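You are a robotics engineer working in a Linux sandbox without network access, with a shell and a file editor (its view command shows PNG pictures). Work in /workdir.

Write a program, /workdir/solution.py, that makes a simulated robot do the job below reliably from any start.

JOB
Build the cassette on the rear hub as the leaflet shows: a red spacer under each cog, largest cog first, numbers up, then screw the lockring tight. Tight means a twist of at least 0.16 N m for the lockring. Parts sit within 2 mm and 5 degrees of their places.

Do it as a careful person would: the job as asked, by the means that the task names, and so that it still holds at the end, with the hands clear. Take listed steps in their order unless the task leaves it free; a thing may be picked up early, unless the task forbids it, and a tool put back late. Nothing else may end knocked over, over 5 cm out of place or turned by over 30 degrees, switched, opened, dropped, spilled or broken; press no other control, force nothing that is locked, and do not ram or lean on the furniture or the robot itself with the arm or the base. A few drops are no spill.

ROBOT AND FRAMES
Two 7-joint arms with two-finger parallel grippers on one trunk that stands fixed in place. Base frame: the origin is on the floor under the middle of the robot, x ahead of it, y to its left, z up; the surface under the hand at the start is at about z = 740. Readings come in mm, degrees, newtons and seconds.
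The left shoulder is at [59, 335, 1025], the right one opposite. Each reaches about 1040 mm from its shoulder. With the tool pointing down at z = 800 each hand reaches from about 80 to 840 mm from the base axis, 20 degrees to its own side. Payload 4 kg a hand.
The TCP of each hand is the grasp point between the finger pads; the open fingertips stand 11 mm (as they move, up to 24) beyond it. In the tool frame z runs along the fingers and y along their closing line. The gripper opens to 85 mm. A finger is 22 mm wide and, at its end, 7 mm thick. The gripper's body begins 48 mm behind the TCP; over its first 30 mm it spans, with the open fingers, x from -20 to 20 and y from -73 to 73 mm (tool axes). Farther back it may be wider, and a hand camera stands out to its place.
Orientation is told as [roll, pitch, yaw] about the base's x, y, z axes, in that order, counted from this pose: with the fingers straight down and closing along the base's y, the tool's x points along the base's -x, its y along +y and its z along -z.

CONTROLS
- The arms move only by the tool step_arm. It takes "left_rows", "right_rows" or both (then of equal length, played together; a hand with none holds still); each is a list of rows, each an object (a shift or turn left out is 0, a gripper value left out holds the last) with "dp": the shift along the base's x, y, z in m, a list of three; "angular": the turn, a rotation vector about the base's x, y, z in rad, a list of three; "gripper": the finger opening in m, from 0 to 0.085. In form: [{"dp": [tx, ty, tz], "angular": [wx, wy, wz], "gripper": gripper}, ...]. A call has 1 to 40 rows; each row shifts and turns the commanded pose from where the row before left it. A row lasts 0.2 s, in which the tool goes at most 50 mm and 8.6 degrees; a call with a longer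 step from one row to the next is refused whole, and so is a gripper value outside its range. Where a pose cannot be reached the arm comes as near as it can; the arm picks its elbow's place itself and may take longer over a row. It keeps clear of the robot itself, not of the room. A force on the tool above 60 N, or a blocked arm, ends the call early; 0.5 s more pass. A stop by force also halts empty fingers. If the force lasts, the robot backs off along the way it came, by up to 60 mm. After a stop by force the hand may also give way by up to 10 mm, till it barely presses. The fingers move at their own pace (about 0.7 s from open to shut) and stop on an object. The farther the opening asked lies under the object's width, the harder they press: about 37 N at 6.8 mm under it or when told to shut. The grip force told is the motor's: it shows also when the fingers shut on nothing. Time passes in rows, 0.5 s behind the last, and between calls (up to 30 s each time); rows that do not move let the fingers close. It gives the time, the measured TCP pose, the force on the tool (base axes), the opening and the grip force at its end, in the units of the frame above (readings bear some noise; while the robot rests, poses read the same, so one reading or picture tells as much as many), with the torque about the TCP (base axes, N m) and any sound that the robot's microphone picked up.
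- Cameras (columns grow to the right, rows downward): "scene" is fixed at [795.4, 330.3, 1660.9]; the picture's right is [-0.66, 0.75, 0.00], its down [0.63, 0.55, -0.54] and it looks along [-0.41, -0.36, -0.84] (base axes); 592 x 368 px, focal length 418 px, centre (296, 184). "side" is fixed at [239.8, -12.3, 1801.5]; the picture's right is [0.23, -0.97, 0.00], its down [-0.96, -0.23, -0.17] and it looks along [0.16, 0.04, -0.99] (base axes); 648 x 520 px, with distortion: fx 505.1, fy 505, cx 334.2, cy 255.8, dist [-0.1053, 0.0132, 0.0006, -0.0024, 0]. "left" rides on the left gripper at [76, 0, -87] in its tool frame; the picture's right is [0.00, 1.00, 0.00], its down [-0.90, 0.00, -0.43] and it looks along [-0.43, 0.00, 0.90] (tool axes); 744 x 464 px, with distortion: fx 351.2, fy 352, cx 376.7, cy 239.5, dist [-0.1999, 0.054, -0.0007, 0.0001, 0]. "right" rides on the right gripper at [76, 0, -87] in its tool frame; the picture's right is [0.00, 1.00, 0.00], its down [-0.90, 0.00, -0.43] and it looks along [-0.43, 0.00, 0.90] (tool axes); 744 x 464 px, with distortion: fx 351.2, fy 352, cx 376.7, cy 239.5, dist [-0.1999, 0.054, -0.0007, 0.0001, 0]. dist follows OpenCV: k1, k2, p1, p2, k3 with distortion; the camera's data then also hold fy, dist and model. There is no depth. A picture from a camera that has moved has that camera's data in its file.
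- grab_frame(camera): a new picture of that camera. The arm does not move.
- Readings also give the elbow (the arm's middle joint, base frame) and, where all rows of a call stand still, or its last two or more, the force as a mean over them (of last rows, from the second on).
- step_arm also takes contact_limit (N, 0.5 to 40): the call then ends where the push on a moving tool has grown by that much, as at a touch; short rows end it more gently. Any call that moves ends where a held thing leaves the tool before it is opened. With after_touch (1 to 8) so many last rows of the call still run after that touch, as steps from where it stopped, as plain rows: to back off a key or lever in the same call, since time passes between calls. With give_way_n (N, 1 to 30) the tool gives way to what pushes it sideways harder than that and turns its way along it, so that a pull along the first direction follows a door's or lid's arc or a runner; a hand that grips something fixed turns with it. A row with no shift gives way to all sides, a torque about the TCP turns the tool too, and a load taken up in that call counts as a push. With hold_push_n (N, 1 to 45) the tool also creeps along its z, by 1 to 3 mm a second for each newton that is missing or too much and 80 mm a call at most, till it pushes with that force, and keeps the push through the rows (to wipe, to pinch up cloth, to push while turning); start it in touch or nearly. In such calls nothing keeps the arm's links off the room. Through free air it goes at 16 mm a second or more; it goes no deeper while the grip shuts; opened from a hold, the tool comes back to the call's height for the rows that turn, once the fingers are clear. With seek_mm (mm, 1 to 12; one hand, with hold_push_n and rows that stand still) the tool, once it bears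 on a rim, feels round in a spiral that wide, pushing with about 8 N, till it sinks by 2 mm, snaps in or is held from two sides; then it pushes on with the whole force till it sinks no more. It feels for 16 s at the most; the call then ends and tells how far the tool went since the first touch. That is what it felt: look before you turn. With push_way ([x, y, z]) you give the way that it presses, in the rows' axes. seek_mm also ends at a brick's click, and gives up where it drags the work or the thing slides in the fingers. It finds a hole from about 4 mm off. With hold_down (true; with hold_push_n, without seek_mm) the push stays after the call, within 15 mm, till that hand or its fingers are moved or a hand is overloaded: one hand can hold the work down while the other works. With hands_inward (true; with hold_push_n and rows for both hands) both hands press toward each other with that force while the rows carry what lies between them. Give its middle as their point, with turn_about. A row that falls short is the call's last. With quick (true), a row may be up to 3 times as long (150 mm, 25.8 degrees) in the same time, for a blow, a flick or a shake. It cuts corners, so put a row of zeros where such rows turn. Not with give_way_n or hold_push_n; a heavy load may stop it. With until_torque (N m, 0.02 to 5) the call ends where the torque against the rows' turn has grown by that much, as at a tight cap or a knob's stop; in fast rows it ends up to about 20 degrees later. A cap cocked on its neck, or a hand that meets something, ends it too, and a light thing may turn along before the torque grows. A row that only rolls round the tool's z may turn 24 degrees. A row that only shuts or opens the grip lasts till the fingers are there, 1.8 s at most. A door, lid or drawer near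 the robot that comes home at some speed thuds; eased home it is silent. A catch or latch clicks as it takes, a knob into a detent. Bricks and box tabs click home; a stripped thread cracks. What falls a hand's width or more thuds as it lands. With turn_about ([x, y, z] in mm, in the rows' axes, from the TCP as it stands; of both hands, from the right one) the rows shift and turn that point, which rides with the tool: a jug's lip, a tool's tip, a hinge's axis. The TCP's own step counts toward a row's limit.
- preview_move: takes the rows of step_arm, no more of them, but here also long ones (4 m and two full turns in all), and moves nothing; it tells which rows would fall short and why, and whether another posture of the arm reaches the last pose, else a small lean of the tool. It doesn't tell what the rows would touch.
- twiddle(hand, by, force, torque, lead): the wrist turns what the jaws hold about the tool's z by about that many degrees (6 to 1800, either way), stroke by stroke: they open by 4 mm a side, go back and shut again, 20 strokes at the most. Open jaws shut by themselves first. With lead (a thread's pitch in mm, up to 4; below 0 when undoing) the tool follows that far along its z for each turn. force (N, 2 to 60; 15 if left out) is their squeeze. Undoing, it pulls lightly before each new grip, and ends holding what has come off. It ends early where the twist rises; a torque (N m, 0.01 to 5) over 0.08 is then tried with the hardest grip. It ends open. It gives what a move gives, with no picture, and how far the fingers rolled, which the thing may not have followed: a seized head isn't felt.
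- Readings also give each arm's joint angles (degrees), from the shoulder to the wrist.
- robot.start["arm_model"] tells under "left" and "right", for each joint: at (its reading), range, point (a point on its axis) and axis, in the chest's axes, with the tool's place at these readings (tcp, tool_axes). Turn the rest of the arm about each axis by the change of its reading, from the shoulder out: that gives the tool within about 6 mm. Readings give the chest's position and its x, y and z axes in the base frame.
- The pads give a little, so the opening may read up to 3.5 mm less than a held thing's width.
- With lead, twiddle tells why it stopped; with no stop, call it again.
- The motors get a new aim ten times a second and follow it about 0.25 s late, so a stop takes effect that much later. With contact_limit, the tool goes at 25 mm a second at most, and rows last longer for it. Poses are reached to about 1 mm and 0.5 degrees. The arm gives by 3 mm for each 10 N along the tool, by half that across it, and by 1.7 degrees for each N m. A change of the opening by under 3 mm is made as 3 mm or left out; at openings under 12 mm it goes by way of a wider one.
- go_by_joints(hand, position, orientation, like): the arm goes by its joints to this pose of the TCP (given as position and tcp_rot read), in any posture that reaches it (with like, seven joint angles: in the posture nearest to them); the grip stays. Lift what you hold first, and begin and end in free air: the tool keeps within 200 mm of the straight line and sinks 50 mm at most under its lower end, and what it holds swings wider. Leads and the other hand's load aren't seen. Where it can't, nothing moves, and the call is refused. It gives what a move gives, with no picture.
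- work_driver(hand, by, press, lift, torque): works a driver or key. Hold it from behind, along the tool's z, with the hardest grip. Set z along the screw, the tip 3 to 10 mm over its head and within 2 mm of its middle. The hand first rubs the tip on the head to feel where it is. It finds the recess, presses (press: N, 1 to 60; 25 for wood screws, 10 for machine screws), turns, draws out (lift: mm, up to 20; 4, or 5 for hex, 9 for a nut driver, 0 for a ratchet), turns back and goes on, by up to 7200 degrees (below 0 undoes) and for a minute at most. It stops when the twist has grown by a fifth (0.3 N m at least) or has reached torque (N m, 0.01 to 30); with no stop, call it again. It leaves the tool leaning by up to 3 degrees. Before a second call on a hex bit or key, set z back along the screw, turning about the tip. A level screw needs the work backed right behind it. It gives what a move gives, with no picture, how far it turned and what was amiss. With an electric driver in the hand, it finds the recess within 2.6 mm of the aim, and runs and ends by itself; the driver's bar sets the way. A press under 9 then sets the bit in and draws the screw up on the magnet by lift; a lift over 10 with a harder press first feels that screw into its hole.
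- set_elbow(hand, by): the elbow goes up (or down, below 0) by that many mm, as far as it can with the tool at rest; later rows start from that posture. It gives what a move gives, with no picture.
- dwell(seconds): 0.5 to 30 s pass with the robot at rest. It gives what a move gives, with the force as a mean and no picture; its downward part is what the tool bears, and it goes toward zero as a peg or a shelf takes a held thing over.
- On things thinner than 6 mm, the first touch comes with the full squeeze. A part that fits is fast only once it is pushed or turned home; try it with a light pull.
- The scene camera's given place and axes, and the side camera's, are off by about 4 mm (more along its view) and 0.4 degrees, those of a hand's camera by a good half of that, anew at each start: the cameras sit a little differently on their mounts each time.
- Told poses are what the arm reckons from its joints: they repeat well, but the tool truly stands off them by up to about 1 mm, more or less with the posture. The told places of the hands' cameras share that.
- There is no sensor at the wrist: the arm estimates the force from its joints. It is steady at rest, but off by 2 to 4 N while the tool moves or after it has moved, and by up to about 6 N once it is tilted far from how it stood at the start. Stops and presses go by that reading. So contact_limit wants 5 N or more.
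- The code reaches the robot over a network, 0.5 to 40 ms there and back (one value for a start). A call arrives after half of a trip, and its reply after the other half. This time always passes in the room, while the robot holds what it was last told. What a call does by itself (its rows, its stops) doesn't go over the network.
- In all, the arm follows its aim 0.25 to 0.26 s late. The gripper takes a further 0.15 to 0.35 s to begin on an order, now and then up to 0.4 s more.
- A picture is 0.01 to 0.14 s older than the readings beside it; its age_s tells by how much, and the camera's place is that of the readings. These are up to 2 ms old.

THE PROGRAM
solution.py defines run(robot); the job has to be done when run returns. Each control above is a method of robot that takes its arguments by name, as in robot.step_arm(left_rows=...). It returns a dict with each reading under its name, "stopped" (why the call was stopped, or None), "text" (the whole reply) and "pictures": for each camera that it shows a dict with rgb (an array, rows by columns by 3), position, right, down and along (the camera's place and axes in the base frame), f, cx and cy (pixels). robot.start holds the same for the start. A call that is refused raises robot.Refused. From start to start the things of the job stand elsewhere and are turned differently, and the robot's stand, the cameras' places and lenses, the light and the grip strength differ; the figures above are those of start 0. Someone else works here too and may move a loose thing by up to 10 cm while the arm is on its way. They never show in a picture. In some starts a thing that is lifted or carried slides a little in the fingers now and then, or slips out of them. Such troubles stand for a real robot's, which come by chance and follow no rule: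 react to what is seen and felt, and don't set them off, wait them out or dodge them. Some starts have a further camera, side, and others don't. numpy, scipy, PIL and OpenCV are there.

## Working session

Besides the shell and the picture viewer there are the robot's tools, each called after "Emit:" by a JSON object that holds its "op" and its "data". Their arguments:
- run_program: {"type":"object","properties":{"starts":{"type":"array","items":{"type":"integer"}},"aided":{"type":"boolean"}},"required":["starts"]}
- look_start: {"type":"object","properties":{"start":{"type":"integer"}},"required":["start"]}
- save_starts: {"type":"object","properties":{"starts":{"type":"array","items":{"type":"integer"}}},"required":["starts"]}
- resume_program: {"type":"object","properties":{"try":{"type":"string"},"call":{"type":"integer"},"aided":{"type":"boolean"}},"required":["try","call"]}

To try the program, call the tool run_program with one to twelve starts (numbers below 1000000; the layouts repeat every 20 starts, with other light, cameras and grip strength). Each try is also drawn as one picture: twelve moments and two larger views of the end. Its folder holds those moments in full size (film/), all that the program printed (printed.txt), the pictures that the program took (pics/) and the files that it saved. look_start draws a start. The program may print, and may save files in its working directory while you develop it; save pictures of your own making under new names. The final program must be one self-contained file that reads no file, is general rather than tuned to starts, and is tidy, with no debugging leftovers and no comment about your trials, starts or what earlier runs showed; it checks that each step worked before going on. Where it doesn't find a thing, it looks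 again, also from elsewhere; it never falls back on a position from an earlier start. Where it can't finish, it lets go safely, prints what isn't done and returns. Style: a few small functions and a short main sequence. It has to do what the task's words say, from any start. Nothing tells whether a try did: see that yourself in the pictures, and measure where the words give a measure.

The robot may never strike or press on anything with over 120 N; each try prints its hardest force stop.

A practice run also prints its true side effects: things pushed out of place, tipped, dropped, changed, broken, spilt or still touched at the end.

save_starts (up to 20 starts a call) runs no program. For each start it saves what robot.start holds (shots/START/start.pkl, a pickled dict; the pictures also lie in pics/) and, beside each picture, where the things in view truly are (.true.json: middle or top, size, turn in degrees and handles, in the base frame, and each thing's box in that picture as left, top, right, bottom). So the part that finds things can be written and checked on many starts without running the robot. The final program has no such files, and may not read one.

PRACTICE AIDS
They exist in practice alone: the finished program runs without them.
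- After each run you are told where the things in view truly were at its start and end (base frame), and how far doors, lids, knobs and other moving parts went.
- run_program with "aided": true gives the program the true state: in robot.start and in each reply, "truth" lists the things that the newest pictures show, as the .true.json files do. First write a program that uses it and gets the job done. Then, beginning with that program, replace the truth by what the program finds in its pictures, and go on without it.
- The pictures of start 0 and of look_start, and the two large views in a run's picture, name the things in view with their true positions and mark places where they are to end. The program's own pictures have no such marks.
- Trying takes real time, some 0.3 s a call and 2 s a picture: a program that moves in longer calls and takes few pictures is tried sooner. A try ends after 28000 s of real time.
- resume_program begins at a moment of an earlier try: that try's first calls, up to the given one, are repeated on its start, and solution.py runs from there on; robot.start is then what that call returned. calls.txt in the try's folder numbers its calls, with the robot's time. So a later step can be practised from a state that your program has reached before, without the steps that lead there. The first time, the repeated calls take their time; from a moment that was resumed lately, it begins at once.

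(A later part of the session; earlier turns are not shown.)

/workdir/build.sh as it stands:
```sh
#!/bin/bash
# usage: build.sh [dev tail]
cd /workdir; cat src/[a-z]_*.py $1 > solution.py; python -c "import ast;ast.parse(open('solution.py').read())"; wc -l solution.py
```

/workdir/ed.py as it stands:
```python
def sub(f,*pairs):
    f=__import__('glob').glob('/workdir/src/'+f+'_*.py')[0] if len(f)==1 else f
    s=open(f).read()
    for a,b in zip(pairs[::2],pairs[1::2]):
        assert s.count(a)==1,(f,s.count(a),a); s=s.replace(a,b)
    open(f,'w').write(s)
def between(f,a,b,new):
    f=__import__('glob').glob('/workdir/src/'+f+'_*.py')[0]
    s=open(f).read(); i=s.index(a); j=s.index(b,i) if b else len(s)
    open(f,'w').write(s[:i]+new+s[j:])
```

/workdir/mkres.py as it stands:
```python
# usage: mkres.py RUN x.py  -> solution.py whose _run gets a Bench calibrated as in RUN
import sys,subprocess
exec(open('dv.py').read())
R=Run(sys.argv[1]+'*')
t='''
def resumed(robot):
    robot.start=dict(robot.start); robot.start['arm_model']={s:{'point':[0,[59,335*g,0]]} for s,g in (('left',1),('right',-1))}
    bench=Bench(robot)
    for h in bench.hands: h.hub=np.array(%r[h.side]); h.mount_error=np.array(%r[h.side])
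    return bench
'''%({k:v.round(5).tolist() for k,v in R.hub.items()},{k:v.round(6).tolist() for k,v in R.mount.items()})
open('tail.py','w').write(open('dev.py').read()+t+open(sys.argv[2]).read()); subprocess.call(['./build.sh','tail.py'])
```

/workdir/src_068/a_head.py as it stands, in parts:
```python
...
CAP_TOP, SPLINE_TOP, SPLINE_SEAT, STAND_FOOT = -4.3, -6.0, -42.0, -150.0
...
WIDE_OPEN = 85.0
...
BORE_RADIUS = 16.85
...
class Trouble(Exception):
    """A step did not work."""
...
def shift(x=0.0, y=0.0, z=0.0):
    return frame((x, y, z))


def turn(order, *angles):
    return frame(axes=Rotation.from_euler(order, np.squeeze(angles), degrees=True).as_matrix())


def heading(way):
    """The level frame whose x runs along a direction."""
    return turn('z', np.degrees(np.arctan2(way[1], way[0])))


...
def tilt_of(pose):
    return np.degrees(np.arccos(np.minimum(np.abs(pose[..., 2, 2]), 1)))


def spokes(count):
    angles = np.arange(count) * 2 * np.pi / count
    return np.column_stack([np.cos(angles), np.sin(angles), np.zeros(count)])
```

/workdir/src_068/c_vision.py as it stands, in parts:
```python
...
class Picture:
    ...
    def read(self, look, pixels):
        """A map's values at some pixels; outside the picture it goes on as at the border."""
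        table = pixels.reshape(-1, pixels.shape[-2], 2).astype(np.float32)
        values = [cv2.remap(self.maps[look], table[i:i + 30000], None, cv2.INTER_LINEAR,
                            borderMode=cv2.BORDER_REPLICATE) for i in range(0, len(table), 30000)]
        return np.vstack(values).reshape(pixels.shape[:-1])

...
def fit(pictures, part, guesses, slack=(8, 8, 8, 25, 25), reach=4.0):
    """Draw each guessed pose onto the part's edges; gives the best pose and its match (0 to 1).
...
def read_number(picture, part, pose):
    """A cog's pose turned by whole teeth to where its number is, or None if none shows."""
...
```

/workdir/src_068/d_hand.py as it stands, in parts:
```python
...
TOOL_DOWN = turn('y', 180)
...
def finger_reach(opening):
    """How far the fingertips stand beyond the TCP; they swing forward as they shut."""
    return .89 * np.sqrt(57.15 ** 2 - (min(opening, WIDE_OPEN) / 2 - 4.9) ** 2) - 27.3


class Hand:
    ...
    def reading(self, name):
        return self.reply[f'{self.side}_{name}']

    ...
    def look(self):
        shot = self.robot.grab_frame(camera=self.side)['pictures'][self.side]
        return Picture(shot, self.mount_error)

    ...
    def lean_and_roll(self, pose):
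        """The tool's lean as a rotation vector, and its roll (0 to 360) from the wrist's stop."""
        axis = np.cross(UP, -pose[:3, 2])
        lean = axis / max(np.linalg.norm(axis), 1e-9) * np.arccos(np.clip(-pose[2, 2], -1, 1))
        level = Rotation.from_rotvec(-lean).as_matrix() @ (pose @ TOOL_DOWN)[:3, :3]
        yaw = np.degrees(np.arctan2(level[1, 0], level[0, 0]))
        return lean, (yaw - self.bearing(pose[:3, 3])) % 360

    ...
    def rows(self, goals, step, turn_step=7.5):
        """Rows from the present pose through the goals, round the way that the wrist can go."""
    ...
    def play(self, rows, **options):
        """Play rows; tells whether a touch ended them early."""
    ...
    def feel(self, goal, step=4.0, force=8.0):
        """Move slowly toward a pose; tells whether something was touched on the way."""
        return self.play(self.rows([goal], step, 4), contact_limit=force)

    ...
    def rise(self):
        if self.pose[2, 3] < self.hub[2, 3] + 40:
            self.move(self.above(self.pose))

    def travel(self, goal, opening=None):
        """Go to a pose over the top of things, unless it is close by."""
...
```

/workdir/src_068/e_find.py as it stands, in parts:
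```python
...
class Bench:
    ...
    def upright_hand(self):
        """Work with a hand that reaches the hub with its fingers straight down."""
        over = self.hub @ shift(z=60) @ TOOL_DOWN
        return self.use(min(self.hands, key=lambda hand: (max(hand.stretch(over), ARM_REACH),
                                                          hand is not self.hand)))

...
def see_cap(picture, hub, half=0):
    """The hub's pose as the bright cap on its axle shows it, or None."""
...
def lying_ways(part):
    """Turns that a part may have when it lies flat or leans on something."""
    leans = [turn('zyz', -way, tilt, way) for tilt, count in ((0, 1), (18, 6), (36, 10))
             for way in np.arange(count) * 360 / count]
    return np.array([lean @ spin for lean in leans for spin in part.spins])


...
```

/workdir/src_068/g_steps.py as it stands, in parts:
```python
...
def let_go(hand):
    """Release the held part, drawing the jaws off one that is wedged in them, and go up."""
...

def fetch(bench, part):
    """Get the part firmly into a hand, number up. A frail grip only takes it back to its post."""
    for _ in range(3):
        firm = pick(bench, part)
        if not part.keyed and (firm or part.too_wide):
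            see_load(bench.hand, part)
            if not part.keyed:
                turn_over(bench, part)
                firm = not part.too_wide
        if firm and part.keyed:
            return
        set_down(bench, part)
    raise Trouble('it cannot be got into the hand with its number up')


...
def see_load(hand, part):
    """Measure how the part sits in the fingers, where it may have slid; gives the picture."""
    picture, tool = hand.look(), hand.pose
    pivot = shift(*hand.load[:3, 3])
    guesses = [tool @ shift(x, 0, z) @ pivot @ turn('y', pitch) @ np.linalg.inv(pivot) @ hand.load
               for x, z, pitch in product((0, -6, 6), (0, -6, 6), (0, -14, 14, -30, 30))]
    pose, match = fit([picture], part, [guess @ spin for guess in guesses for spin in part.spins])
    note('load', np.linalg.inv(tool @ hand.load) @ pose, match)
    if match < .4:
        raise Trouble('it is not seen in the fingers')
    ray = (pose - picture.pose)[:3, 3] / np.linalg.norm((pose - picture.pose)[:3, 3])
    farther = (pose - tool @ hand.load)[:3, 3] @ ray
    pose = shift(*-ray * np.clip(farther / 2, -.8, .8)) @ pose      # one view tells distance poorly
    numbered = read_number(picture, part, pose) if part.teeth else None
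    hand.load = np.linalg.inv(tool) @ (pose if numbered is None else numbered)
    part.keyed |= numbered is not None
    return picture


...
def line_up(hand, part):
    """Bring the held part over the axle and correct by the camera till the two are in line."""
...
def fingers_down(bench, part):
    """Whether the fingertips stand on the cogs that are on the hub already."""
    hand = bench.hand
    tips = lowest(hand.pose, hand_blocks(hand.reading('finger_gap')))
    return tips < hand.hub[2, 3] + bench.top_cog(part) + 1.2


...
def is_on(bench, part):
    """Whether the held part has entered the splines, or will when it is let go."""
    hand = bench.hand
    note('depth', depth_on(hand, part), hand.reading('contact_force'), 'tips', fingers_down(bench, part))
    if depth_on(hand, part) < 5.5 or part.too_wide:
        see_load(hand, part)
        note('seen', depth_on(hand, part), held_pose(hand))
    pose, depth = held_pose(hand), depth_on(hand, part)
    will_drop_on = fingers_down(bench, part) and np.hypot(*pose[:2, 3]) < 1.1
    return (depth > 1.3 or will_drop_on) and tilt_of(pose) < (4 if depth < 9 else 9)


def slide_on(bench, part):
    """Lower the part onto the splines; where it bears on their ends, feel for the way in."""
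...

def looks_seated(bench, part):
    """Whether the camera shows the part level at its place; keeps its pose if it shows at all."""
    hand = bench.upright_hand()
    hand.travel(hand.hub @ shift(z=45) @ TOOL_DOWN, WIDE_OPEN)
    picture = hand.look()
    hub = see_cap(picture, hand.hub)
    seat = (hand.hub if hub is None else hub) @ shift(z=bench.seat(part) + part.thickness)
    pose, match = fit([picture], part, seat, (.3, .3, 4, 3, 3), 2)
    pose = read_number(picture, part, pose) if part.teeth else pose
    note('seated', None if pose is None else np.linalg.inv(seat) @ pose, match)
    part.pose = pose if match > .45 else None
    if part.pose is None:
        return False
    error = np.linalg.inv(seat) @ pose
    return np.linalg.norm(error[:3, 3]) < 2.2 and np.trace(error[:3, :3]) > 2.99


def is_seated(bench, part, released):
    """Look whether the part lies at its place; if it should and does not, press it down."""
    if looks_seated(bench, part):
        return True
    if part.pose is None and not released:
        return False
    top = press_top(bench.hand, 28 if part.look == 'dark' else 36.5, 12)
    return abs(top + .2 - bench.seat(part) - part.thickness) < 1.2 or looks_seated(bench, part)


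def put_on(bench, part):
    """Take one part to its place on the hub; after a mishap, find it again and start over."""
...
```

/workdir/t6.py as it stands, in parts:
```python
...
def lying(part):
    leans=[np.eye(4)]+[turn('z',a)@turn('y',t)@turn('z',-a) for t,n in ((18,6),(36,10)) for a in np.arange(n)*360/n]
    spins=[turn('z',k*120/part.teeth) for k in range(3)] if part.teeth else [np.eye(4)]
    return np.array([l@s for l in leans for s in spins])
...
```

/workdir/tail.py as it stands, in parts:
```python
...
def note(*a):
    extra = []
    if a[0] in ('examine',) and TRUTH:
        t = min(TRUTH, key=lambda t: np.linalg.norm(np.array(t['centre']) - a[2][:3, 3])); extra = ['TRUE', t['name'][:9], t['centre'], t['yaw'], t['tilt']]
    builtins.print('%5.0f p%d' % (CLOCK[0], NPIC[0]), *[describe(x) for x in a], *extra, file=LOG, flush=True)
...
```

```bash
cd /workdir && cat > e.py <<'E'
exec(open('ed.py').read())
sub('g', '''    picture, tool = hand.look(), hand.pose
    pivot =''', '''    if abs(hand.reading('finger_gap') - WIDE_OPEN) < .4:
        hand.load = None
        raise Trouble('it slipped out of the fingers')
    picture, tool = hand.look(), hand.pose
    pivot =''',
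'''    will_drop_on = fingers_down(bench, part) and np.hypot(*pose[:2, 3]) < 1.1
    return (depth > 1.3 or will_drop_on) and tilt_of(pose) < (4 if depth < 9 else 9)
''','''    will_drop_on = fingers_down(bench, part) and np.hypot(*pose[:2, 3]) < .7
    on_all_round = depth - BORE_RADIUS * np.sin(np.radians(tilt_of(pose))) > 2.5
    return on_all_round or ((depth > 1.3 or will_drop_on) and tilt_of(pose) < 4)
''')
between('g','def looks_seated','def is_seated','''def view_hub(bench):
    """A picture of the hub from above, and the hub's pose in that picture."""
    hand = bench.upright_hand()
    hand.travel(hand.hub @ shift(z=45) @ TOOL_DOWN, WIDE_OPEN)
    picture = hand.look()
    hub = see_cap(picture, hand.hub)
    return picture, hand.hub if hub is None else hub


def steer(hand, lying):
    """Set the fingertips on a cog that lies so on the hub, and rub it round over the splines."""
    level = shift(*lying[:2, 3], SPLINE_TOP + finger_reach(40) + 2)
    slope = heading(lying[:, 2])
    start = min((hand.hub @ level @ slope @ turn('z', side) @ TOOL_DOWN for side in (-90, 90)),
                key=lambda tool: abs(hand.lean_and_roll(tool)[1] - 180))
    hand.travel(start @ shift(z=-25), 40)
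    hand.feel(start @ shift(z=6), 1.5, 8)
    back = np.clip(-np.degrees(np.arctan2(lying[1, 0], lying[0, 0])), -60, 60)
    goal = hand.hub @ turn('z', back) @ shift(*-lying[:2, 3]) @ np.linalg.inv(hand.hub) @ hand.pose
    circuit = [shift(*way) @ goal for way in spokes(6) * 1.2]
    hand.play(hand.rows([goal, *circuit, goal], .7, 2), hold_push_n=6)
    note('steered', lying, np.linalg.inv(hand.hub) @ hand.pose @ shift(z=finger_reach(40)) @ TOOL_DOWN, hand.reading('contact_force'), hand.reply['stopped'])
    hand.rise()


def coax(bench, part):
    """Work a cog that lies on the splines' ends, where the jaws cannot take it, till it drops."""
    for _ in range(6):
        picture, hub = view_hub(bench)
        pose, match = fit([picture], part, hub @ shift(z=SPLINE_TOP) @ lying_ways(part), reach=5)
        pose = read_number(picture, part, pose)
        note('coax', None if pose is None else np.linalg.inv(hub) @ pose, match)
        if pose is None or (pose - hub)[2, 3] < SPLINE_TOP - 8:
            return
        steer(bench.hand, np.linalg.inv(hub) @ pose)


def looks_seated(bench, part):
    """Whether the camera shows the part level at its place; keeps its pose if it shows at all."""
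    picture, hub = view_hub(bench)
    seat = hub @ shift(z=bench.seat(part) + part.thickness)
    pose, match = fit([picture], part, seat, (.3, .3, 4, 3, 3), 2)
    pose = read_number(picture, part, pose) if part.teeth else pose
    note('seated', None if pose is None else np.linalg.inv(seat) @ pose, match)
    part.pose = pose if match > .45 else None
    if part.pose is None:
        return False
    error = np.linalg.inv(seat) @ pose
    is_down = error[2, 3] < (SPLINE_TOP - bench.seat(part)) / 2 and tilt_of(error) < 3.2
    return is_down and np.linalg.norm(error[:3, 3]) < 2.2 and np.trace(error[:3, :3]) > 2.99


''')
sub('g','''            fetch(bench, part)
            line_up(bench.hand, part)
            slide_on(bench, part)
            released = True
            let_go(bench.hand)
''','''            if part.too_wide and part.pose[2, 3] > bench.hub[2, 3] + SPLINE_SEAT:
                coax(bench, part)
            else:
                fetch(bench, part)
                line_up(bench.hand, part)
                slide_on(bench, part)
                let_go(bench.hand)
            released = True
''')
E
python e.py && cat > x.py <<'E'
def _run(robot):
    bench = resumed(robot)
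    bench.built.append(bench.loose[0]); bench.built[0].pose = bench.hub @ shift(z=-39.4); bench.loose = bench.loose[1:2]
    part = bench.loose[0]; part.home = shift(570.4, 136.1, 763.6)
    put_on(bench, part)
E
python mkres.py 068_start2817 x.py
```

```text
1263 solution.py
```

Emit:
{"op": "resume_program", "data": {"try": "068_start2817", "call": 133, "aided": true}}

```text
start 2817: the program ran to its end; ended at 246 s after 12 calls; force stops 0; side effects: none; picture: runs/069_start2817/film.png
truly, at the start (base frame, mm): cassette spacer middle [374.0, 157.0, 755.0], turned -90.0 degrees; twenty-one-tooth cog middle [570.0, 136.0, 761.0], turned -90.0 degrees; cassette spacer middle [374.0, 88.0, 755.0], turned -90.0 degrees; nineteen-tooth cog middle [635.0, 40.0, 761.0], turned -90.0 degrees; cassette spacer middle [374.0, 19.0, 755.0], turned -90.0 degrees; seventeen-tooth cog middle [635.0, -138.0, 761.0], turned -90.0 degrees; cassette spacer middle [374.0, -50.0, 755.0], turned -90.0 degrees; sixteen-tooth cog middle [568.0, -240.0, 761.0], turned -90.0 degrees; cassette spacer middle [374.0, -119.0, 755.0], turned -90.0 degrees; fifteen-tooth cog middle [458.0, 148.0, 761.0], turned -90.0 degrees; cassette spacer middle [374.0, -188.0, 755.0], turned -90.0 degrees; fourteen-tooth cog middle [462.0, 53.0, 761.0], turned -90.0 degrees; cassette spacer middle [374.0, -257.0, 755.0], turned -90.0 degrees; thirteen-tooth cog middle [462.0, -153.0, 761.0], turned -90.0 degrees; cassette spacer middle [442.0, -50.0, 755.0], turned -90.0 degrees; twelve-tooth cog middle [458.0, -248.0, 761.0], turned -90.0 degrees
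truly, at the end (base frame, mm): cassette spacer middle [374.0, 157.0, 755.0], turned -90.0 degrees; twenty-one-tooth cog middle [525.0, -49.0, 856.0], turned -91.0 degrees; cassette spacer middle [374.0, 88.0, 755.0], turned -90.0 degrees; nineteen-tooth cog middle [635.0, 40.0, 761.0], turned -90.0 degrees; cassette spacer middle [374.0, 19.0, 755.0], turned -90.0 degrees; seventeen-tooth cog middle [635.0, -138.0, 761.0], turned -90.0 degrees; cassette spacer middle [374.0, -50.0, 755.0], turned -90.0 degrees; sixteen-tooth cog middle [568.0, -240.0, 761.0], turned -90.0 degrees; cassette spacer middle [374.0, -119.0, 755.0], turned -90.0 degrees; fifteen-tooth cog middle [458.0, 148.0, 761.0], turned -90.0 degrees; cassette spacer middle [374.0, -188.0, 755.0], turned -90.0 degrees; fourteen-tooth cog middle [462.0, 53.0, 761.0], turned -90.0 degrees; cassette spacer middle [374.0, -257.0, 755.0], turned -90.0 degrees; thirteen-tooth cog middle [462.0, -153.0, 761.0], turned -90.0 degrees; cassette spacer middle [525.0, -50.0, 853.0], turned -90.0 degrees; twelve-tooth cog middle [458.0, -248.0, 761.0], turned -90.0 degrees
sim 246 s, real 123 s, 4 pictures {'step_arm': 12, 'grab_frame': 4}
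```

```bash
cd /workdir && cat runs/069_start2817/log.txt | cut -c1-220
```

```text
  221 p1 found 21T cog [523.0, -52.0, 889.3]/[24.3, -22.8, -10.6] 0.88
  225 p2 cap [526.1, -49.5, 891.1]/[0.0, 0.0, 0.0] 1.0
  225 p2 number 21T cog [0.31, 0.94] 0
  225 p2 coax [-2.9, -2.9, -5.3]/[24.4, -22.6, -10.5] 0.83
  239 p2 steered [-2.9, -2.9, -5.3]/[24.4, -22.6, -10.5] [-0.5, -1.8, -4.8]/[0.1, -0.0, 139.8] [1.0, -1.1, 5.3] None
  245 p3 cap [526.0, -49.6, 891.1]/[0.0, 0.0, 0.0] 1.0
  245 p3 number 21T cog [0.33, 0.36] 3
  245 p3 coax None 0.36
  246 p4 cap [525.9, -49.6, 891.1]/[0.0, 0.0, -0.0] 1.0
  246 p4 number 21T cog [0.29, 0.95] 0
  246 p4 seated [-0.8, 0.4, 1.2]/[0.2, -0.0, -0.6] 0.9
  246 p4 ## on the hub: 21T cog
```

```bash
cd /workdir && cat > e.py <<'E'
exec(open('ed.py').read())
sub('g','''    back = np.clip(-np.degrees(np.arctan2(lying[1, 0], lying[0, 0])), -60, 60)
''','''    back = np.clip(-Rotation.from_matrix(lying[:3, :3]).as_rotvec(degrees=True)[2], -60, 60)
''')
E
python e.py; cat > xcoax.py <<'E'

import random
_slide_on = slide_on; DONE = set()
def slide_on(bench, part):
    if not part.too_wide or part.name in DONE: return _slide_on(bench, part)
    DONE.add(part.name); hand = bench.hand; rnd = random.Random(str(bench.robot.start['left_position']) + 'a')
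    r, a, yaw, h = rnd.choice([1.5, 3, 5, 8]), rnd.uniform(0, 6.3), rnd.choice([0, 0, 6, -15, 25, -50, 70]), rnd.choice([0, 0, 3])
    note('## MISPLACED', r, round(a, 1), yaw, h)
    hand.feel(hand.hub @ shift(r * np.cos(a), r * np.sin(a), 3) @ turn('z', yaw) @ np.linalg.inv(hand.load))
    hand.feel(shift(z=-6.5 + h) @ hand.pose, 1, 5)
_put_on = put_on
def put_on(bench, part):
    if part.name == 'spacer 2': raise Trouble('END')
    _put_on(bench, part)
E
cat dev.py xcoax.py > tail.py; ./build.sh tail.py
```

```text
1266 solution.py
```

Emit:
{"op": "run_program", "data": {"starts": [300,301,302,303,304,305,306,307], "aided": true}}

```text
start 300: the program ran to its end; ended at 313 s after 178 calls; force stops 0; side effects: none; picture: runs/070_start300/film.png
truly, at the start (base frame, mm): cassette spacer middle [374.0, 207.0, 755.0], turned -90.0 degrees; twenty-one-tooth cog middle [570.0, 186.0, 761.0], turned -90.0 degrees; cassette spacer middle [374.0, 138.0, 755.0], turned -90.0 degrees; nineteen-tooth cog middle [635.0, 90.0, 761.0], turned -90.0 degrees; cassette spacer middle [374.0, 69.0, 755.0], turned -90.0 degrees; seventeen-tooth cog middle [635.0, -88.0, 761.0], turned -90.0 degrees; cassette spacer middle [374.0, 0.0, 755.0], turned -90.0 degrees; sixteen-tooth cog middle [568.0, -190.0, 761.0], turned -90.0 degrees; cassette spacer middle [374.0, -69.0, 755.0], turned -90.0 degrees; fifteen-tooth cog middle [458.0, 198.0, 761.0], turned -90.0 degrees; cassette spacer middle [374.0, -138.0, 755.0], turned -90.0 degrees; fourteen-tooth cog middle [462.0, 103.0, 761.0], turned -90.0 degrees; cassette spacer middle [374.0, -207.0, 755.0], turned -90.0 degrees; thirteen-tooth cog middle [462.0, -103.0, 761.0], turned -90.0 degrees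; cassette spacer middle [442.0, 0.0, 755.0], turned -90.0 degrees; twelve-tooth cog middle [458.0, -198.0, 761.0], turned -90.0 degrees
truly, at the end (base frame, mm): cassette spacer middle [374.0, 207.0, 755.0], turned -90.0 degrees; twenty-one-tooth cog middle [525.0, 0.0, 856.0], turned -90.0 degrees; cassette spacer middle [374.0, 138.0, 755.0], turned -90.0 degrees; nineteen-tooth cog middle [633.0, 88.0, 762.0], turned -88.0 degrees; cassette spacer middle [374.0, 69.0, 755.0], turned -90.0 degrees; seventeen-tooth cog middle [635.0, -88.0, 761.0], turned -90.0 degrees; cassette spacer middle [374.0, 0.0, 755.0], turned -90.0 degrees; sixteen-tooth cog middle [568.0, -190.0, 761.0], turned -90.0 degrees; cassette spacer middle [374.0, -69.0, 755.0], turned -90.0 degrees; fifteen-tooth cog middle [458.0, 198.0, 761.0], turned -90.0 degrees; cassette spacer middle [374.0, -138.0, 755.0], turned -90.0 degrees; fourteen-tooth cog middle [462.0, 103.0, 761.0], turned -90.0 degrees; cassette spacer middle [374.0, -207.0, 755.0], turned -90.0 degrees; thirteen-tooth cog middle [462.0, -103.0, 761.0], turned -90.0 degrees; cassette spacer middle [525.0, 0.0, 853.0], turned -90.0 degrees; twelve-tooth cog middle [458.0, -198.0, 761.0], turned -90.0 degrees
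  308 Not done, as END: spacer 2, 19T cog, spacer 3, 17T cog, spacer 4, 16T cog, spacer 5, 15T cog, spacer 6, 14T cog, spacer 7, 13T cog, spacer 8, 12T cog, lockring, tightening.
sim 313 s, real 269 s, 34 pictures {'step_arm': 150, 'grab_frame': 38, 'go_by_joints': 8, 'preview_move': 2}

start 301: the program ran to its end; ended at 384 s after 179 calls; force stops 0; side effects: cog on the floor; picture: runs/070_start301/film.png
truly, at the start (base frame, mm): cassette spacer middle [424.0, 257.0, 755.0], turned -90.0 degrees; twenty-one-tooth cog middle [620.0, 236.0, 761.0], turned -90.0 degrees; cassette spacer middle [424.0, 188.0, 755.0], turned -90.0 degrees; nineteen-tooth cog middle [685.0, 140.0, 761.0], turned -90.0 degrees; cassette spacer middle [424.0, 119.0, 755.0], turned -90.0 degrees; seventeen-tooth cog middle [685.0, -38.0, 761.0], turned -90.0 degrees; cassette spacer middle [424.0, 50.0, 755.0], turned -90.0 degrees; sixteen-tooth cog middle [618.0, -140.0, 761.0], turned -90.0 degrees; cassette spacer middle [423.0, -19.0, 755.0], turned -90.0 degrees; fifteen-tooth cog middle [508.0, 250.0, 761.0], turned -87.0 degrees; cassette spacer middle [424.0, -88.0, 755.0], turned -90.0 degrees; fourteen-tooth cog middle [512.0, 153.0, 761.0], turned -90.0 degrees; cassette spacer middle [424.0, -157.0, 755.0], turned -90.0 degrees; thirteen-tooth cog middle [512.0, -53.0, 761.0], turned -90.0 degrees; cassette spacer middle [492.0, 50.0, 755.0], turned -90.0 degrees; twelve-tooth cog middle [508.0, -148.0, 761.0], turned -90.0 degrees
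truly, at the end (base frame, mm): cassette spacer middle [424.0, 257.0, 755.0], turned -90.0 degrees; twenty-one-tooth cog middle [647.0, -1395.0, 741.0], turned 166.0 degrees; cassette spacer middle [424.0, 188.0, 755.0], turned -90.0 degrees; nineteen-tooth cog middle [685.0, 140.0, 761.0], turned -90.0 degrees; cassette spacer middle [424.0, 119.0, 755.0], turned -90.0 degrees; seventeen-tooth cog middle [685.0, -38.0, 761.0], turned -90.0 degrees; cassette spacer middle [424.0, 50.0, 755.0], turned -90.0 degrees; sixteen-tooth cog middle [618.0, -140.0, 761.0], turned -90.0 degrees; cassette spacer middle [423.0, -19.0, 755.0], turned -90.0 degrees; fifteen-tooth cog middle [508.0, 250.0, 761.0], turned -87.0 degrees; cassette spacer middle [424.0, -88.0, 755.0], turned -90.0 degrees; fourteen-tooth cog middle [512.0, 153.0, 761.0], turned -90.0 degrees; cassette spacer middle [424.0, -157.0, 755.0], turned -90.0 degrees; thirteen-tooth cog middle [725.0, 2006.0, 1.0], turned -127.0 degrees; cassette spacer middle [575.0, 50.0, 853.0], turned -90.0 degrees; twelve-tooth cog middle [507.0, -148.0, 761.0], turned -92.0 degrees
  249 21T cog: it slipped out of the fingers
  376 Not done, as not found: 21T cog: 21T cog, spacer 2, 19T cog, spacer 3, 17T cog, spacer 4, 16T cog, spacer 5, 15T cog, spacer 6, 14T cog, spacer 7, 13T cog, spacer 8, 12T cog, lockring, tightening.
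sim 384 s, real 334 s, 42 pictures {'step_arm': 150, 'grab_frame': 48, 'go_by_joints': 10, 'preview_move': 2}

start 302: the program ran to its end; ended at 288 s after 147 calls; force stops 0; side effects: none; picture: runs/070_start302/film.png
truly, at the start (base frame, mm): cassette spacer middle [474.0, 257.0, 755.0], turned -90.0 degrees; twenty-one-tooth cog middle [670.0, 236.0, 761.0], turned -90.0 degrees; cassette spacer middle [474.0, 188.0, 755.0], turned -90.0 degrees; nineteen-tooth cog middle [735.0, 140.0, 761.0], turned -90.0 degrees; cassette spacer middle [474.0, 119.0, 755.0], turned -90.0 degrees; seventeen-tooth cog middle [735.0, -38.0, 761.0], turned -90.0 degrees; cassette spacer middle [474.0, 50.0, 755.0], turned -90.0 degrees; sixteen-tooth cog middle [668.0, -140.0, 761.0], turned -90.0 degrees; cassette spacer middle [474.0, -19.0, 755.0], turned -90.0 degrees; fifteen-tooth cog middle [558.0, 248.0, 761.0], turned -90.0 degrees; cassette spacer middle [474.0, -88.0, 755.0], turned -90.0 degrees; fourteen-tooth cog middle [562.0, 153.0, 761.0], turned -90.0 degrees; cassette spacer middle [474.0, -157.0, 755.0], turned -90.0 degrees; thirteen-tooth cog middle [562.0, -53.0, 761.0], turned -90.0 degrees; cassette spacer middle [541.0, 51.0, 755.0], turned -91.0 degrees; twelve-tooth cog middle [558.0, -148.0, 761.0], turned -90.0 degrees
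truly, at the end (base frame, mm): cassette spacer middle [474.0, 257.0, 755.0], turned -90.0 degrees; twenty-one-tooth cog middle [646.0, 47.0, 873.0], turned 170.0 degrees; cassette spacer middle [474.0, 188.0, 755.0], turned -90.0 degrees; nineteen-tooth cog middle [735.0, 140.0, 761.0], turned -90.0 degrees; cassette spacer middle [474.0, 119.0, 755.0], turned -90.0 degrees; seventeen-tooth cog middle [735.0, -38.0, 761.0], turned -90.0 degrees; cassette spacer middle [474.0, 50.0, 755.0], turned -90.0 degrees; sixteen-tooth cog middle [668.0, -140.0, 761.0], turned -90.0 degrees; cassette spacer middle [474.0, -19.0, 755.0], turned -90.0 degrees; fifteen-tooth cog middle [558.0, 248.0, 761.0], turned -90.0 degrees; cassette spacer middle [474.0, -88.0, 755.0], turned -90.0 degrees; fourteen-tooth cog middle [562.0, 153.0, 761.0], turned -90.0 degrees; cassette spacer middle [474.0, -157.0, 755.0], turned -90.0 degrees; thirteen-tooth cog middle [562.0, -53.0, 761.0], turned -90.0 degrees; cassette spacer middle [625.0, 50.0, 853.0], turned -91.0 degrees; twelve-tooth cog middle [558.0, -148.0, 761.0], turned -90.0 degrees
  280 Not done, as not found: 21T cog: 21T cog, spacer 2, 19T cog, spacer 3, 17T cog, spacer 4, 16T cog, spacer 5, 15T cog, spacer 6, 14T cog, spacer 7, 13T cog, spacer 8, 12T cog, lockring, tightening.
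sim 288 s, real 252 s, 34 pictures {'step_arm': 118, 'go_by_joints': 7, 'grab_frame': 36, 'preview_move': 6}

start 303: the program ran to its end; ended at 319 s after 177 calls; force stops 0; side effects: none; picture: runs/070_start303/film.png
truly, at the start (base frame, mm): cassette spacer middle [324.0, 157.0, 755.0], turned -90.0 degrees; twenty-one-tooth cog middle [520.0, 136.0, 761.0], turned -90.0 degrees; cassette spacer middle [324.0, 88.0, 755.0], turned -90.0 degrees; nineteen-tooth cog middle [585.0, 40.0, 761.0], turned -90.0 degrees; cassette spacer middle [324.0, 19.0, 755.0], turned -90.0 degrees; seventeen-tooth cog middle [585.0, -138.0, 761.0], turned -90.0 degrees; cassette spacer middle [324.0, -50.0, 755.0], turned -90.0 degrees; sixteen-tooth cog middle [518.0, -240.0, 761.0], turned -90.0 degrees; cassette spacer middle [324.0, -119.0, 755.0], turned -90.0 degrees; fifteen-tooth cog middle [408.0, 148.0, 761.0], turned -90.0 degrees; cassette spacer middle [324.0, -188.0, 755.0], turned -90.0 degrees; fourteen-tooth cog middle [412.0, 53.0, 761.0], turned -90.0 degrees; cassette spacer middle [324.0, -257.0, 755.0], turned -90.0 degrees; thirteen-tooth cog middle [412.0, -153.0, 761.0], turned -90.0 degrees; cassette spacer middle [392.0, -50.0, 755.0], turned -90.0 degrees; twelve-tooth cog middle [408.0, -248.0, 761.0], turned -89.0 degrees
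truly, at the end (base frame, mm): cassette spacer middle [324.0, 157.0, 755.0], turned -90.0 degrees; twenty-one-tooth cog middle [475.0, -50.0, 856.0], turned -91.0 degrees; cassette spacer middle [324.0, 88.0, 755.0], turned -90.0 degrees; nineteen-tooth cog middle [584.0, 35.0, 762.0], turned -97.0 degrees; cassette spacer middle [324.0, 19.0, 755.0], turned -90.0 degrees; seventeen-tooth cog middle [585.0, -138.0, 761.0], turned -90.0 degrees; cassette spacer middle [324.0, -50.0, 755.0], turned -90.0 degrees; sixteen-tooth cog middle [518.0, -240.0, 761.0], turned -90.0 degrees; cassette spacer middle [324.0, -119.0, 755.0], turned -90.0 degrees; fifteen-tooth cog middle [408.0, 148.0, 761.0], turned -90.0 degrees; cassette spacer middle [324.0, -188.0, 755.0], turned -90.0 degrees; fourteen-tooth cog middle [412.0, 53.0, 761.0], turned -90.0 degrees; cassette spacer middle [324.0, -257.0, 755.0], turned -90.0 degrees; thirteen-tooth cog middle [412.0, -153.0, 761.0], turned -90.0 degrees; cassette spacer middle [475.0, -50.0, 853.0], turned -90.0 degrees; twelve-tooth cog middle [408.0, -248.0, 761.0], turned -89.0 degrees
  313 Not done, as END: spacer 2, 19T cog, spacer 3, 17T cog, spacer 4, 16T cog, spacer 5, 15T cog, spacer 6, 14T cog, spacer 7, 13T cog, spacer 8, 12T cog, lockring, tightening.
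sim 319 s, real 273 s, 33 pictures {'step_arm': 156, 'go_by_joints': 8, 'grab_frame': 35, 'preview_move': 3}

start 304: the program ran to its end; ended at 283 s after 148 calls; force stops 0; side effects: none; picture: runs/070_start304/film.png
truly, at the start (base frame, mm): cassette spacer middle [274.0, 157.0, 755.0], turned -90.0 degrees; twenty-one-tooth cog middle [470.0, 136.0, 761.0], turned -90.0 degrees; cassette spacer middle [274.0, 88.0, 755.0], turned -90.0 degrees; nineteen-tooth cog middle [535.0, 40.0, 761.0], turned -90.0 degrees; cassette spacer middle [274.0, 19.0, 755.0], turned -90.0 degrees; seventeen-tooth cog middle [535.0, -138.0, 761.0], turned -90.0 degrees; cassette spacer middle [274.0, -50.0, 755.0], turned -90.0 degrees; sixteen-tooth cog middle [468.0, -240.0, 761.0], turned -90.0 degrees; cassette spacer middle [274.0, -119.0, 755.0], turned -90.0 degrees; fifteen-tooth cog middle [358.0, 148.0, 761.0], turned -90.0 degrees; cassette spacer middle [274.0, -188.0, 755.0], turned -90.0 degrees; fourteen-tooth cog middle [363.0, 53.0, 761.0], turned -91.0 degrees; cassette spacer middle [274.0, -257.0, 755.0], turned -90.0 degrees; thirteen-tooth cog middle [362.0, -153.0, 761.0], turned -90.0 degrees; cassette spacer middle [342.0, -50.0, 755.0], turned -90.0 degrees; twelve-tooth cog middle [358.0, -248.0, 761.0], turned -90.0 degrees
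truly, at the end (base frame, mm): cassette spacer middle [274.0, 157.0, 755.0], turned -90.0 degrees; twenty-one-tooth cog middle [405.0, -55.0, 873.0], turned -83.0 degrees; cassette spacer middle [274.0, 88.0, 755.0], turned -90.0 degrees; nineteen-tooth cog middle [535.0, 40.0, 761.0], turned -90.0 degrees; cassette spacer middle [274.0, 19.0, 755.0], turned -90.0 degrees; seventeen-tooth cog middle [535.0, -138.0, 761.0], turned -90.0 degrees; cassette spacer middle [274.0, -50.0, 755.0], turned -90.0 degrees; sixteen-tooth cog middle [468.0, -240.0, 761.0], turned -90.0 degrees; cassette spacer middle [274.0, -119.0, 755.0], turned -90.0 degrees; fifteen-tooth cog middle [358.0, 148.0, 761.0], turned -90.0 degrees; cassette spacer middle [274.0, -188.0, 755.0], turned -90.0 degrees; fourteen-tooth cog middle [363.0, 53.0, 761.0], turned -91.0 degrees; cassette spacer middle [274.0, -257.0, 755.0], turned -90.0 degrees; thirteen-tooth cog middle [362.0, -153.0, 761.0], turned -90.0 degrees; cassette spacer middle [425.0, -50.0, 853.0], turned -90.0 degrees; twelve-tooth cog middle [358.0, -248.0, 761.0], turned -90.0 degrees
  275 Not done, as not found: 21T cog: 21T cog, spacer 2, 19T cog, spacer 3, 17T cog, spacer 4, 16T cog, spacer 5, 15T cog, spacer 6, 14T cog, spacer 7, 13T cog, spacer 8, 12T cog, lockring, tightening.
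sim 283 s, real 249 s, 35 pictures {'step_arm': 123, 'grab_frame': 37, 'go_by_joints': 3, 'preview_move': 1}

start 305: the program ran to its end; ended at 619 s after 358 calls; force stops 0; side effects: none; picture: runs/070_start305/film.png
truly, at the start (base frame, mm): cassette spacer middle [424.0, 257.0, 755.0], turned -90.0 degrees; twenty-one-tooth cog middle [620.0, 236.0, 761.0], turned -90.0 degrees; cassette spacer middle [424.0, 188.0, 755.0], turned -90.0 degrees; nineteen-tooth cog middle [685.0, 140.0, 761.0], turned -90.0 degrees; cassette spacer middle [424.0, 119.0, 755.0], turned -90.0 degrees; seventeen-tooth cog middle [685.0, -38.0, 761.0], turned -90.0 degrees; cassette spacer middle [424.0, 50.0, 755.0], turned -90.0 degrees; sixteen-tooth cog middle [618.0, -140.0, 761.0], turned -90.0 degrees; cassette spacer middle [424.0, -19.0, 755.0], turned -90.0 degrees; fifteen-tooth cog middle [508.0, 248.0, 761.0], turned -90.0 degrees; cassette spacer middle [424.0, -88.0, 755.0], turned -90.0 degrees; fourteen-tooth cog middle [512.0, 153.0, 761.0], turned -90.0 degrees; cassette spacer middle [424.0, -157.0, 755.0], turned -90.0 degrees; thirteen-tooth cog middle [512.0, -53.0, 761.0], turned -90.0 degrees; cassette spacer middle [492.0, 50.0, 755.0], turned -90.0 degrees; twelve-tooth cog middle [508.0, -148.0, 761.0], turned -90.0 degrees
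truly, at the end (base frame, mm): cassette spacer middle [424.0, 257.0, 755.0], turned -90.0 degrees; twenty-one-tooth cog middle [432.0, 117.0, 757.0], turned 59.0 degrees; cassette spacer middle [423.0, 189.0, 755.0], turned -90.0 degrees; nineteen-tooth cog middle [685.0, 140.0, 761.0], turned -90.0 degrees; cassette spacer middle [424.0, 118.0, 757.0], turned -85.0 degrees; seventeen-tooth cog middle [685.0, -38.0, 761.0], turned -90.0 degrees; cassette spacer middle [424.0, 50.0, 755.0], turned -90.0 degrees; sixteen-tooth cog middle [618.0, -140.0, 761.0], turned -90.0 degrees; cassette spacer middle [424.0, -19.0, 755.0], turned -90.0 degrees; fifteen-tooth cog middle [508.0, 248.0, 761.0], turned -90.0 degrees; cassette spacer middle [424.0, -88.0, 755.0], turned -90.0 degrees; fourteen-tooth cog middle [467.0, 145.0, 759.0], turned -59.0 degrees; cassette spacer middle [424.0, -157.0, 755.0], turned -90.0 degrees; thirteen-tooth cog middle [512.0, -53.0, 761.0], turned -90.0 degrees; cassette spacer middle [575.0, 50.0, 853.0], turned -91.0 degrees; twelve-tooth cog middle [508.0, -148.0, 761.0], turned -90.0 degrees
  272 21T cog: the grasp missed
  336 21T cog: the grasp missed
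  366 21T cog: the grasp missed
  397 21T cog: the grasp missed
  428 21T cog: the grasp missed
  462 21T cog: the grasp missed
  491 21T cog: the grasp missed
  515 21T cog: the grasp missed
  542 21T cog: the grasp missed
  578 21T cog: the grasp missed
  608 21T cog: the grasp missed
  613 Not done, as the 21T cog could not be put on: 21T cog, spacer 2, 19T cog, spacer 3, 17T cog, spacer 4, 16T cog, spacer 5, 15T cog, spacer 6, 14T cog, spacer 7, 13T cog, spacer 8, 12T cog, lockring, tightening.
sim 619 s, real 486 s, 80 pictures {'step_arm': 255, 'grab_frame': 81, 'go_by_joints': 7, 'preview_move': 14}

start 306: the program ran to its end; ended at 312 s after 177 calls; force stops 0; side effects: none; picture: runs/070_start306/film.png
truly, at the start (base frame, mm): cassette spacer middle [274.0, 257.0, 755.0], turned -90.0 degrees; twenty-one-tooth cog middle [470.0, 236.0, 761.0], turned -90.0 degrees; cassette spacer middle [274.0, 188.0, 755.0], turned -90.0 degrees; nineteen-tooth cog middle [535.0, 140.0, 761.0], turned -90.0 degrees; cassette spacer middle [274.0, 119.0, 755.0], turned -90.0 degrees; seventeen-tooth cog middle [535.0, -38.0, 761.0], turned -90.0 degrees; cassette spacer middle [274.0, 50.0, 755.0], turned -90.0 degrees; sixteen-tooth cog middle [468.0, -140.0, 761.0], turned -90.0 degrees; cassette spacer middle [274.0, -19.0, 755.0], turned -90.0 degrees; fifteen-tooth cog middle [358.0, 248.0, 761.0], turned -90.0 degrees; cassette spacer middle [274.0, -88.0, 755.0], turned -90.0 degrees; fourteen-tooth cog middle [362.0, 153.0, 761.0], turned -90.0 degrees; cassette spacer middle [274.0, -157.0, 755.0], turned -90.0 degrees; thirteen-tooth cog middle [362.0, -53.0, 761.0], turned -90.0 degrees; cassette spacer middle [342.0,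 50.0, 755.0], turned -90.0 degrees; twelve-tooth cog middle [358.0, -148.0, 761.0], turned -90.0 degrees
truly, at the end (base frame, mm): cassette spacer middle [274.0, 257.0, 755.0], turned -90.0 degrees; twenty-one-tooth cog middle [425.0, 50.0, 856.0], turned -89.0 degrees; cassette spacer middle [274.0, 188.0, 755.0], turned -90.0 degrees; nineteen-tooth cog middle [535.0, 140.0, 761.0], turned -90.0 degrees; cassette spacer middle [274.0, 119.0, 755.0], turned -90.0 degrees; seventeen-tooth cog middle [535.0, -38.0, 761.0], turned -90.0 degrees; cassette spacer middle [274.0, 50.0, 755.0], turned -90.0 degrees; sixteen-tooth cog middle [468.0, -140.0, 761.0], turned -90.0 degrees; cassette spacer middle [274.0, -19.0, 755.0], turned -90.0 degrees; fifteen-tooth cog middle [358.0, 248.0, 761.0], turned -90.0 degrees; cassette spacer middle [274.0, -88.0, 755.0], turned -90.0 degrees; fourteen-tooth cog middle [362.0, 153.0, 761.0], turned -90.0 degrees; cassette spacer middle [274.0, -157.0, 755.0], turned -90.0 degrees; thirteen-tooth cog middle [362.0, -53.0, 761.0], turned -90.0 degrees; cassette spacer middle [425.0, 50.0, 853.0], turned -90.0 degrees; twelve-tooth cog middle [358.0, -148.0, 761.0], turned -90.0 degrees
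  307 Not done, as END: spacer 2, 19T cog, spacer 3, 17T cog, spacer 4, 16T cog, spacer 5, 15T cog, spacer 6, 14T cog, spacer 7, 13T cog, spacer 8, 12T cog, lockring, tightening.
sim 312 s, real 264 s, 34 pictures {'step_arm': 149, 'go_by_joints': 7, 'grab_frame': 36, 'preview_move': 3}

start 307: the program ran to its end; ended at 403 s after 222 calls; force stops 0; side effects: none; picture: runs/070_start307/film.png
truly, at the start (base frame, mm): cassette spacer middle [374.0, 307.0, 755.0], turned -90.0 degrees; twenty-one-tooth cog middle [570.0, 286.0, 761.0], turned -90.0 degrees; cassette spacer middle [374.0, 238.0, 755.0], turned -90.0 degrees; nineteen-tooth cog middle [635.0, 190.0, 761.0], turned -90.0 degrees; cassette spacer middle [374.0, 169.0, 755.0], turned -90.0 degrees; seventeen-tooth cog middle [635.0, 12.0, 761.0], turned -90.0 degrees; cassette spacer middle [374.0, 100.0, 755.0], turned -90.0 degrees; sixteen-tooth cog middle [568.0, -90.0, 761.0], turned -90.0 degrees; cassette spacer middle [374.0, 31.0, 755.0], turned -90.0 degrees; fifteen-tooth cog middle [458.0, 298.0, 761.0], turned -90.0 degrees; cassette spacer middle [374.0, -38.0, 755.0], turned -90.0 degrees; fourteen-tooth cog middle [462.0, 203.0, 761.0], turned -90.0 degrees; cassette spacer middle [374.0, -107.0, 755.0], turned -90.0 degrees; thirteen-tooth cog middle [462.0, -3.0, 761.0], turned -90.0 degrees; cassette spacer middle [442.0, 100.0, 755.0], turned -90.0 degrees; twelve-tooth cog middle [458.0, -98.0, 761.0], turned -90.0 degrees
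truly, at the end (base frame, mm): cassette spacer middle [374.0, 307.0, 755.0], turned -90.0 degrees; twenty-one-tooth cog middle [525.0, 100.0, 856.0], turned -89.0 degrees; cassette spacer middle [374.0, 238.0, 755.0], turned -90.0 degrees; nineteen-tooth cog middle [642.0, 181.0, 760.0], turned -84.0 degrees; cassette spacer middle [374.0, 169.0, 755.0], turned -90.0 degrees; seventeen-tooth cog middle [635.0, 12.0, 761.0], turned -90.0 degrees; cassette spacer middle [374.0, 100.0, 755.0], turned -90.0 degrees; sixteen-tooth cog middle [568.0, -90.0, 761.0], turned -90.0 degrees; cassette spacer middle [374.0, 31.0, 755.0], turned -90.0 degrees; fifteen-tooth cog middle [458.0, 298.0, 761.0], turned -90.0 degrees; cassette spacer middle [374.0, -38.0, 755.0], turned -90.0 degrees; fourteen-tooth cog middle [462.0, 203.0, 761.0], turned -90.0 degrees; cassette spacer middle [374.0, -107.0, 755.0], turned -90.0 degrees; thirteen-tooth cog middle [462.0, -3.0, 761.0], turned -90.0 degrees; cassette spacer middle [525.0, 100.0, 853.0], turned -90.0 degrees; twelve-tooth cog middle [458.0, -98.0, 761.0], turned -90.0 degrees
  344 21T cog: the grasp missed
  397 Not done, as END: spacer 2, 19T cog, spacer 3, 17T cog, spacer 4, 16T cog, spacer 5, 15T cog, spacer 6, 14T cog, spacer 7, 13T cog, spacer 8, 12T cog, lockring, tightening.
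sim 403 s, real 339 s, 45 pictures {'step_arm': 184, 'go_by_joints': 9, 'grab_frame': 57, 'preview_move': 4}
```

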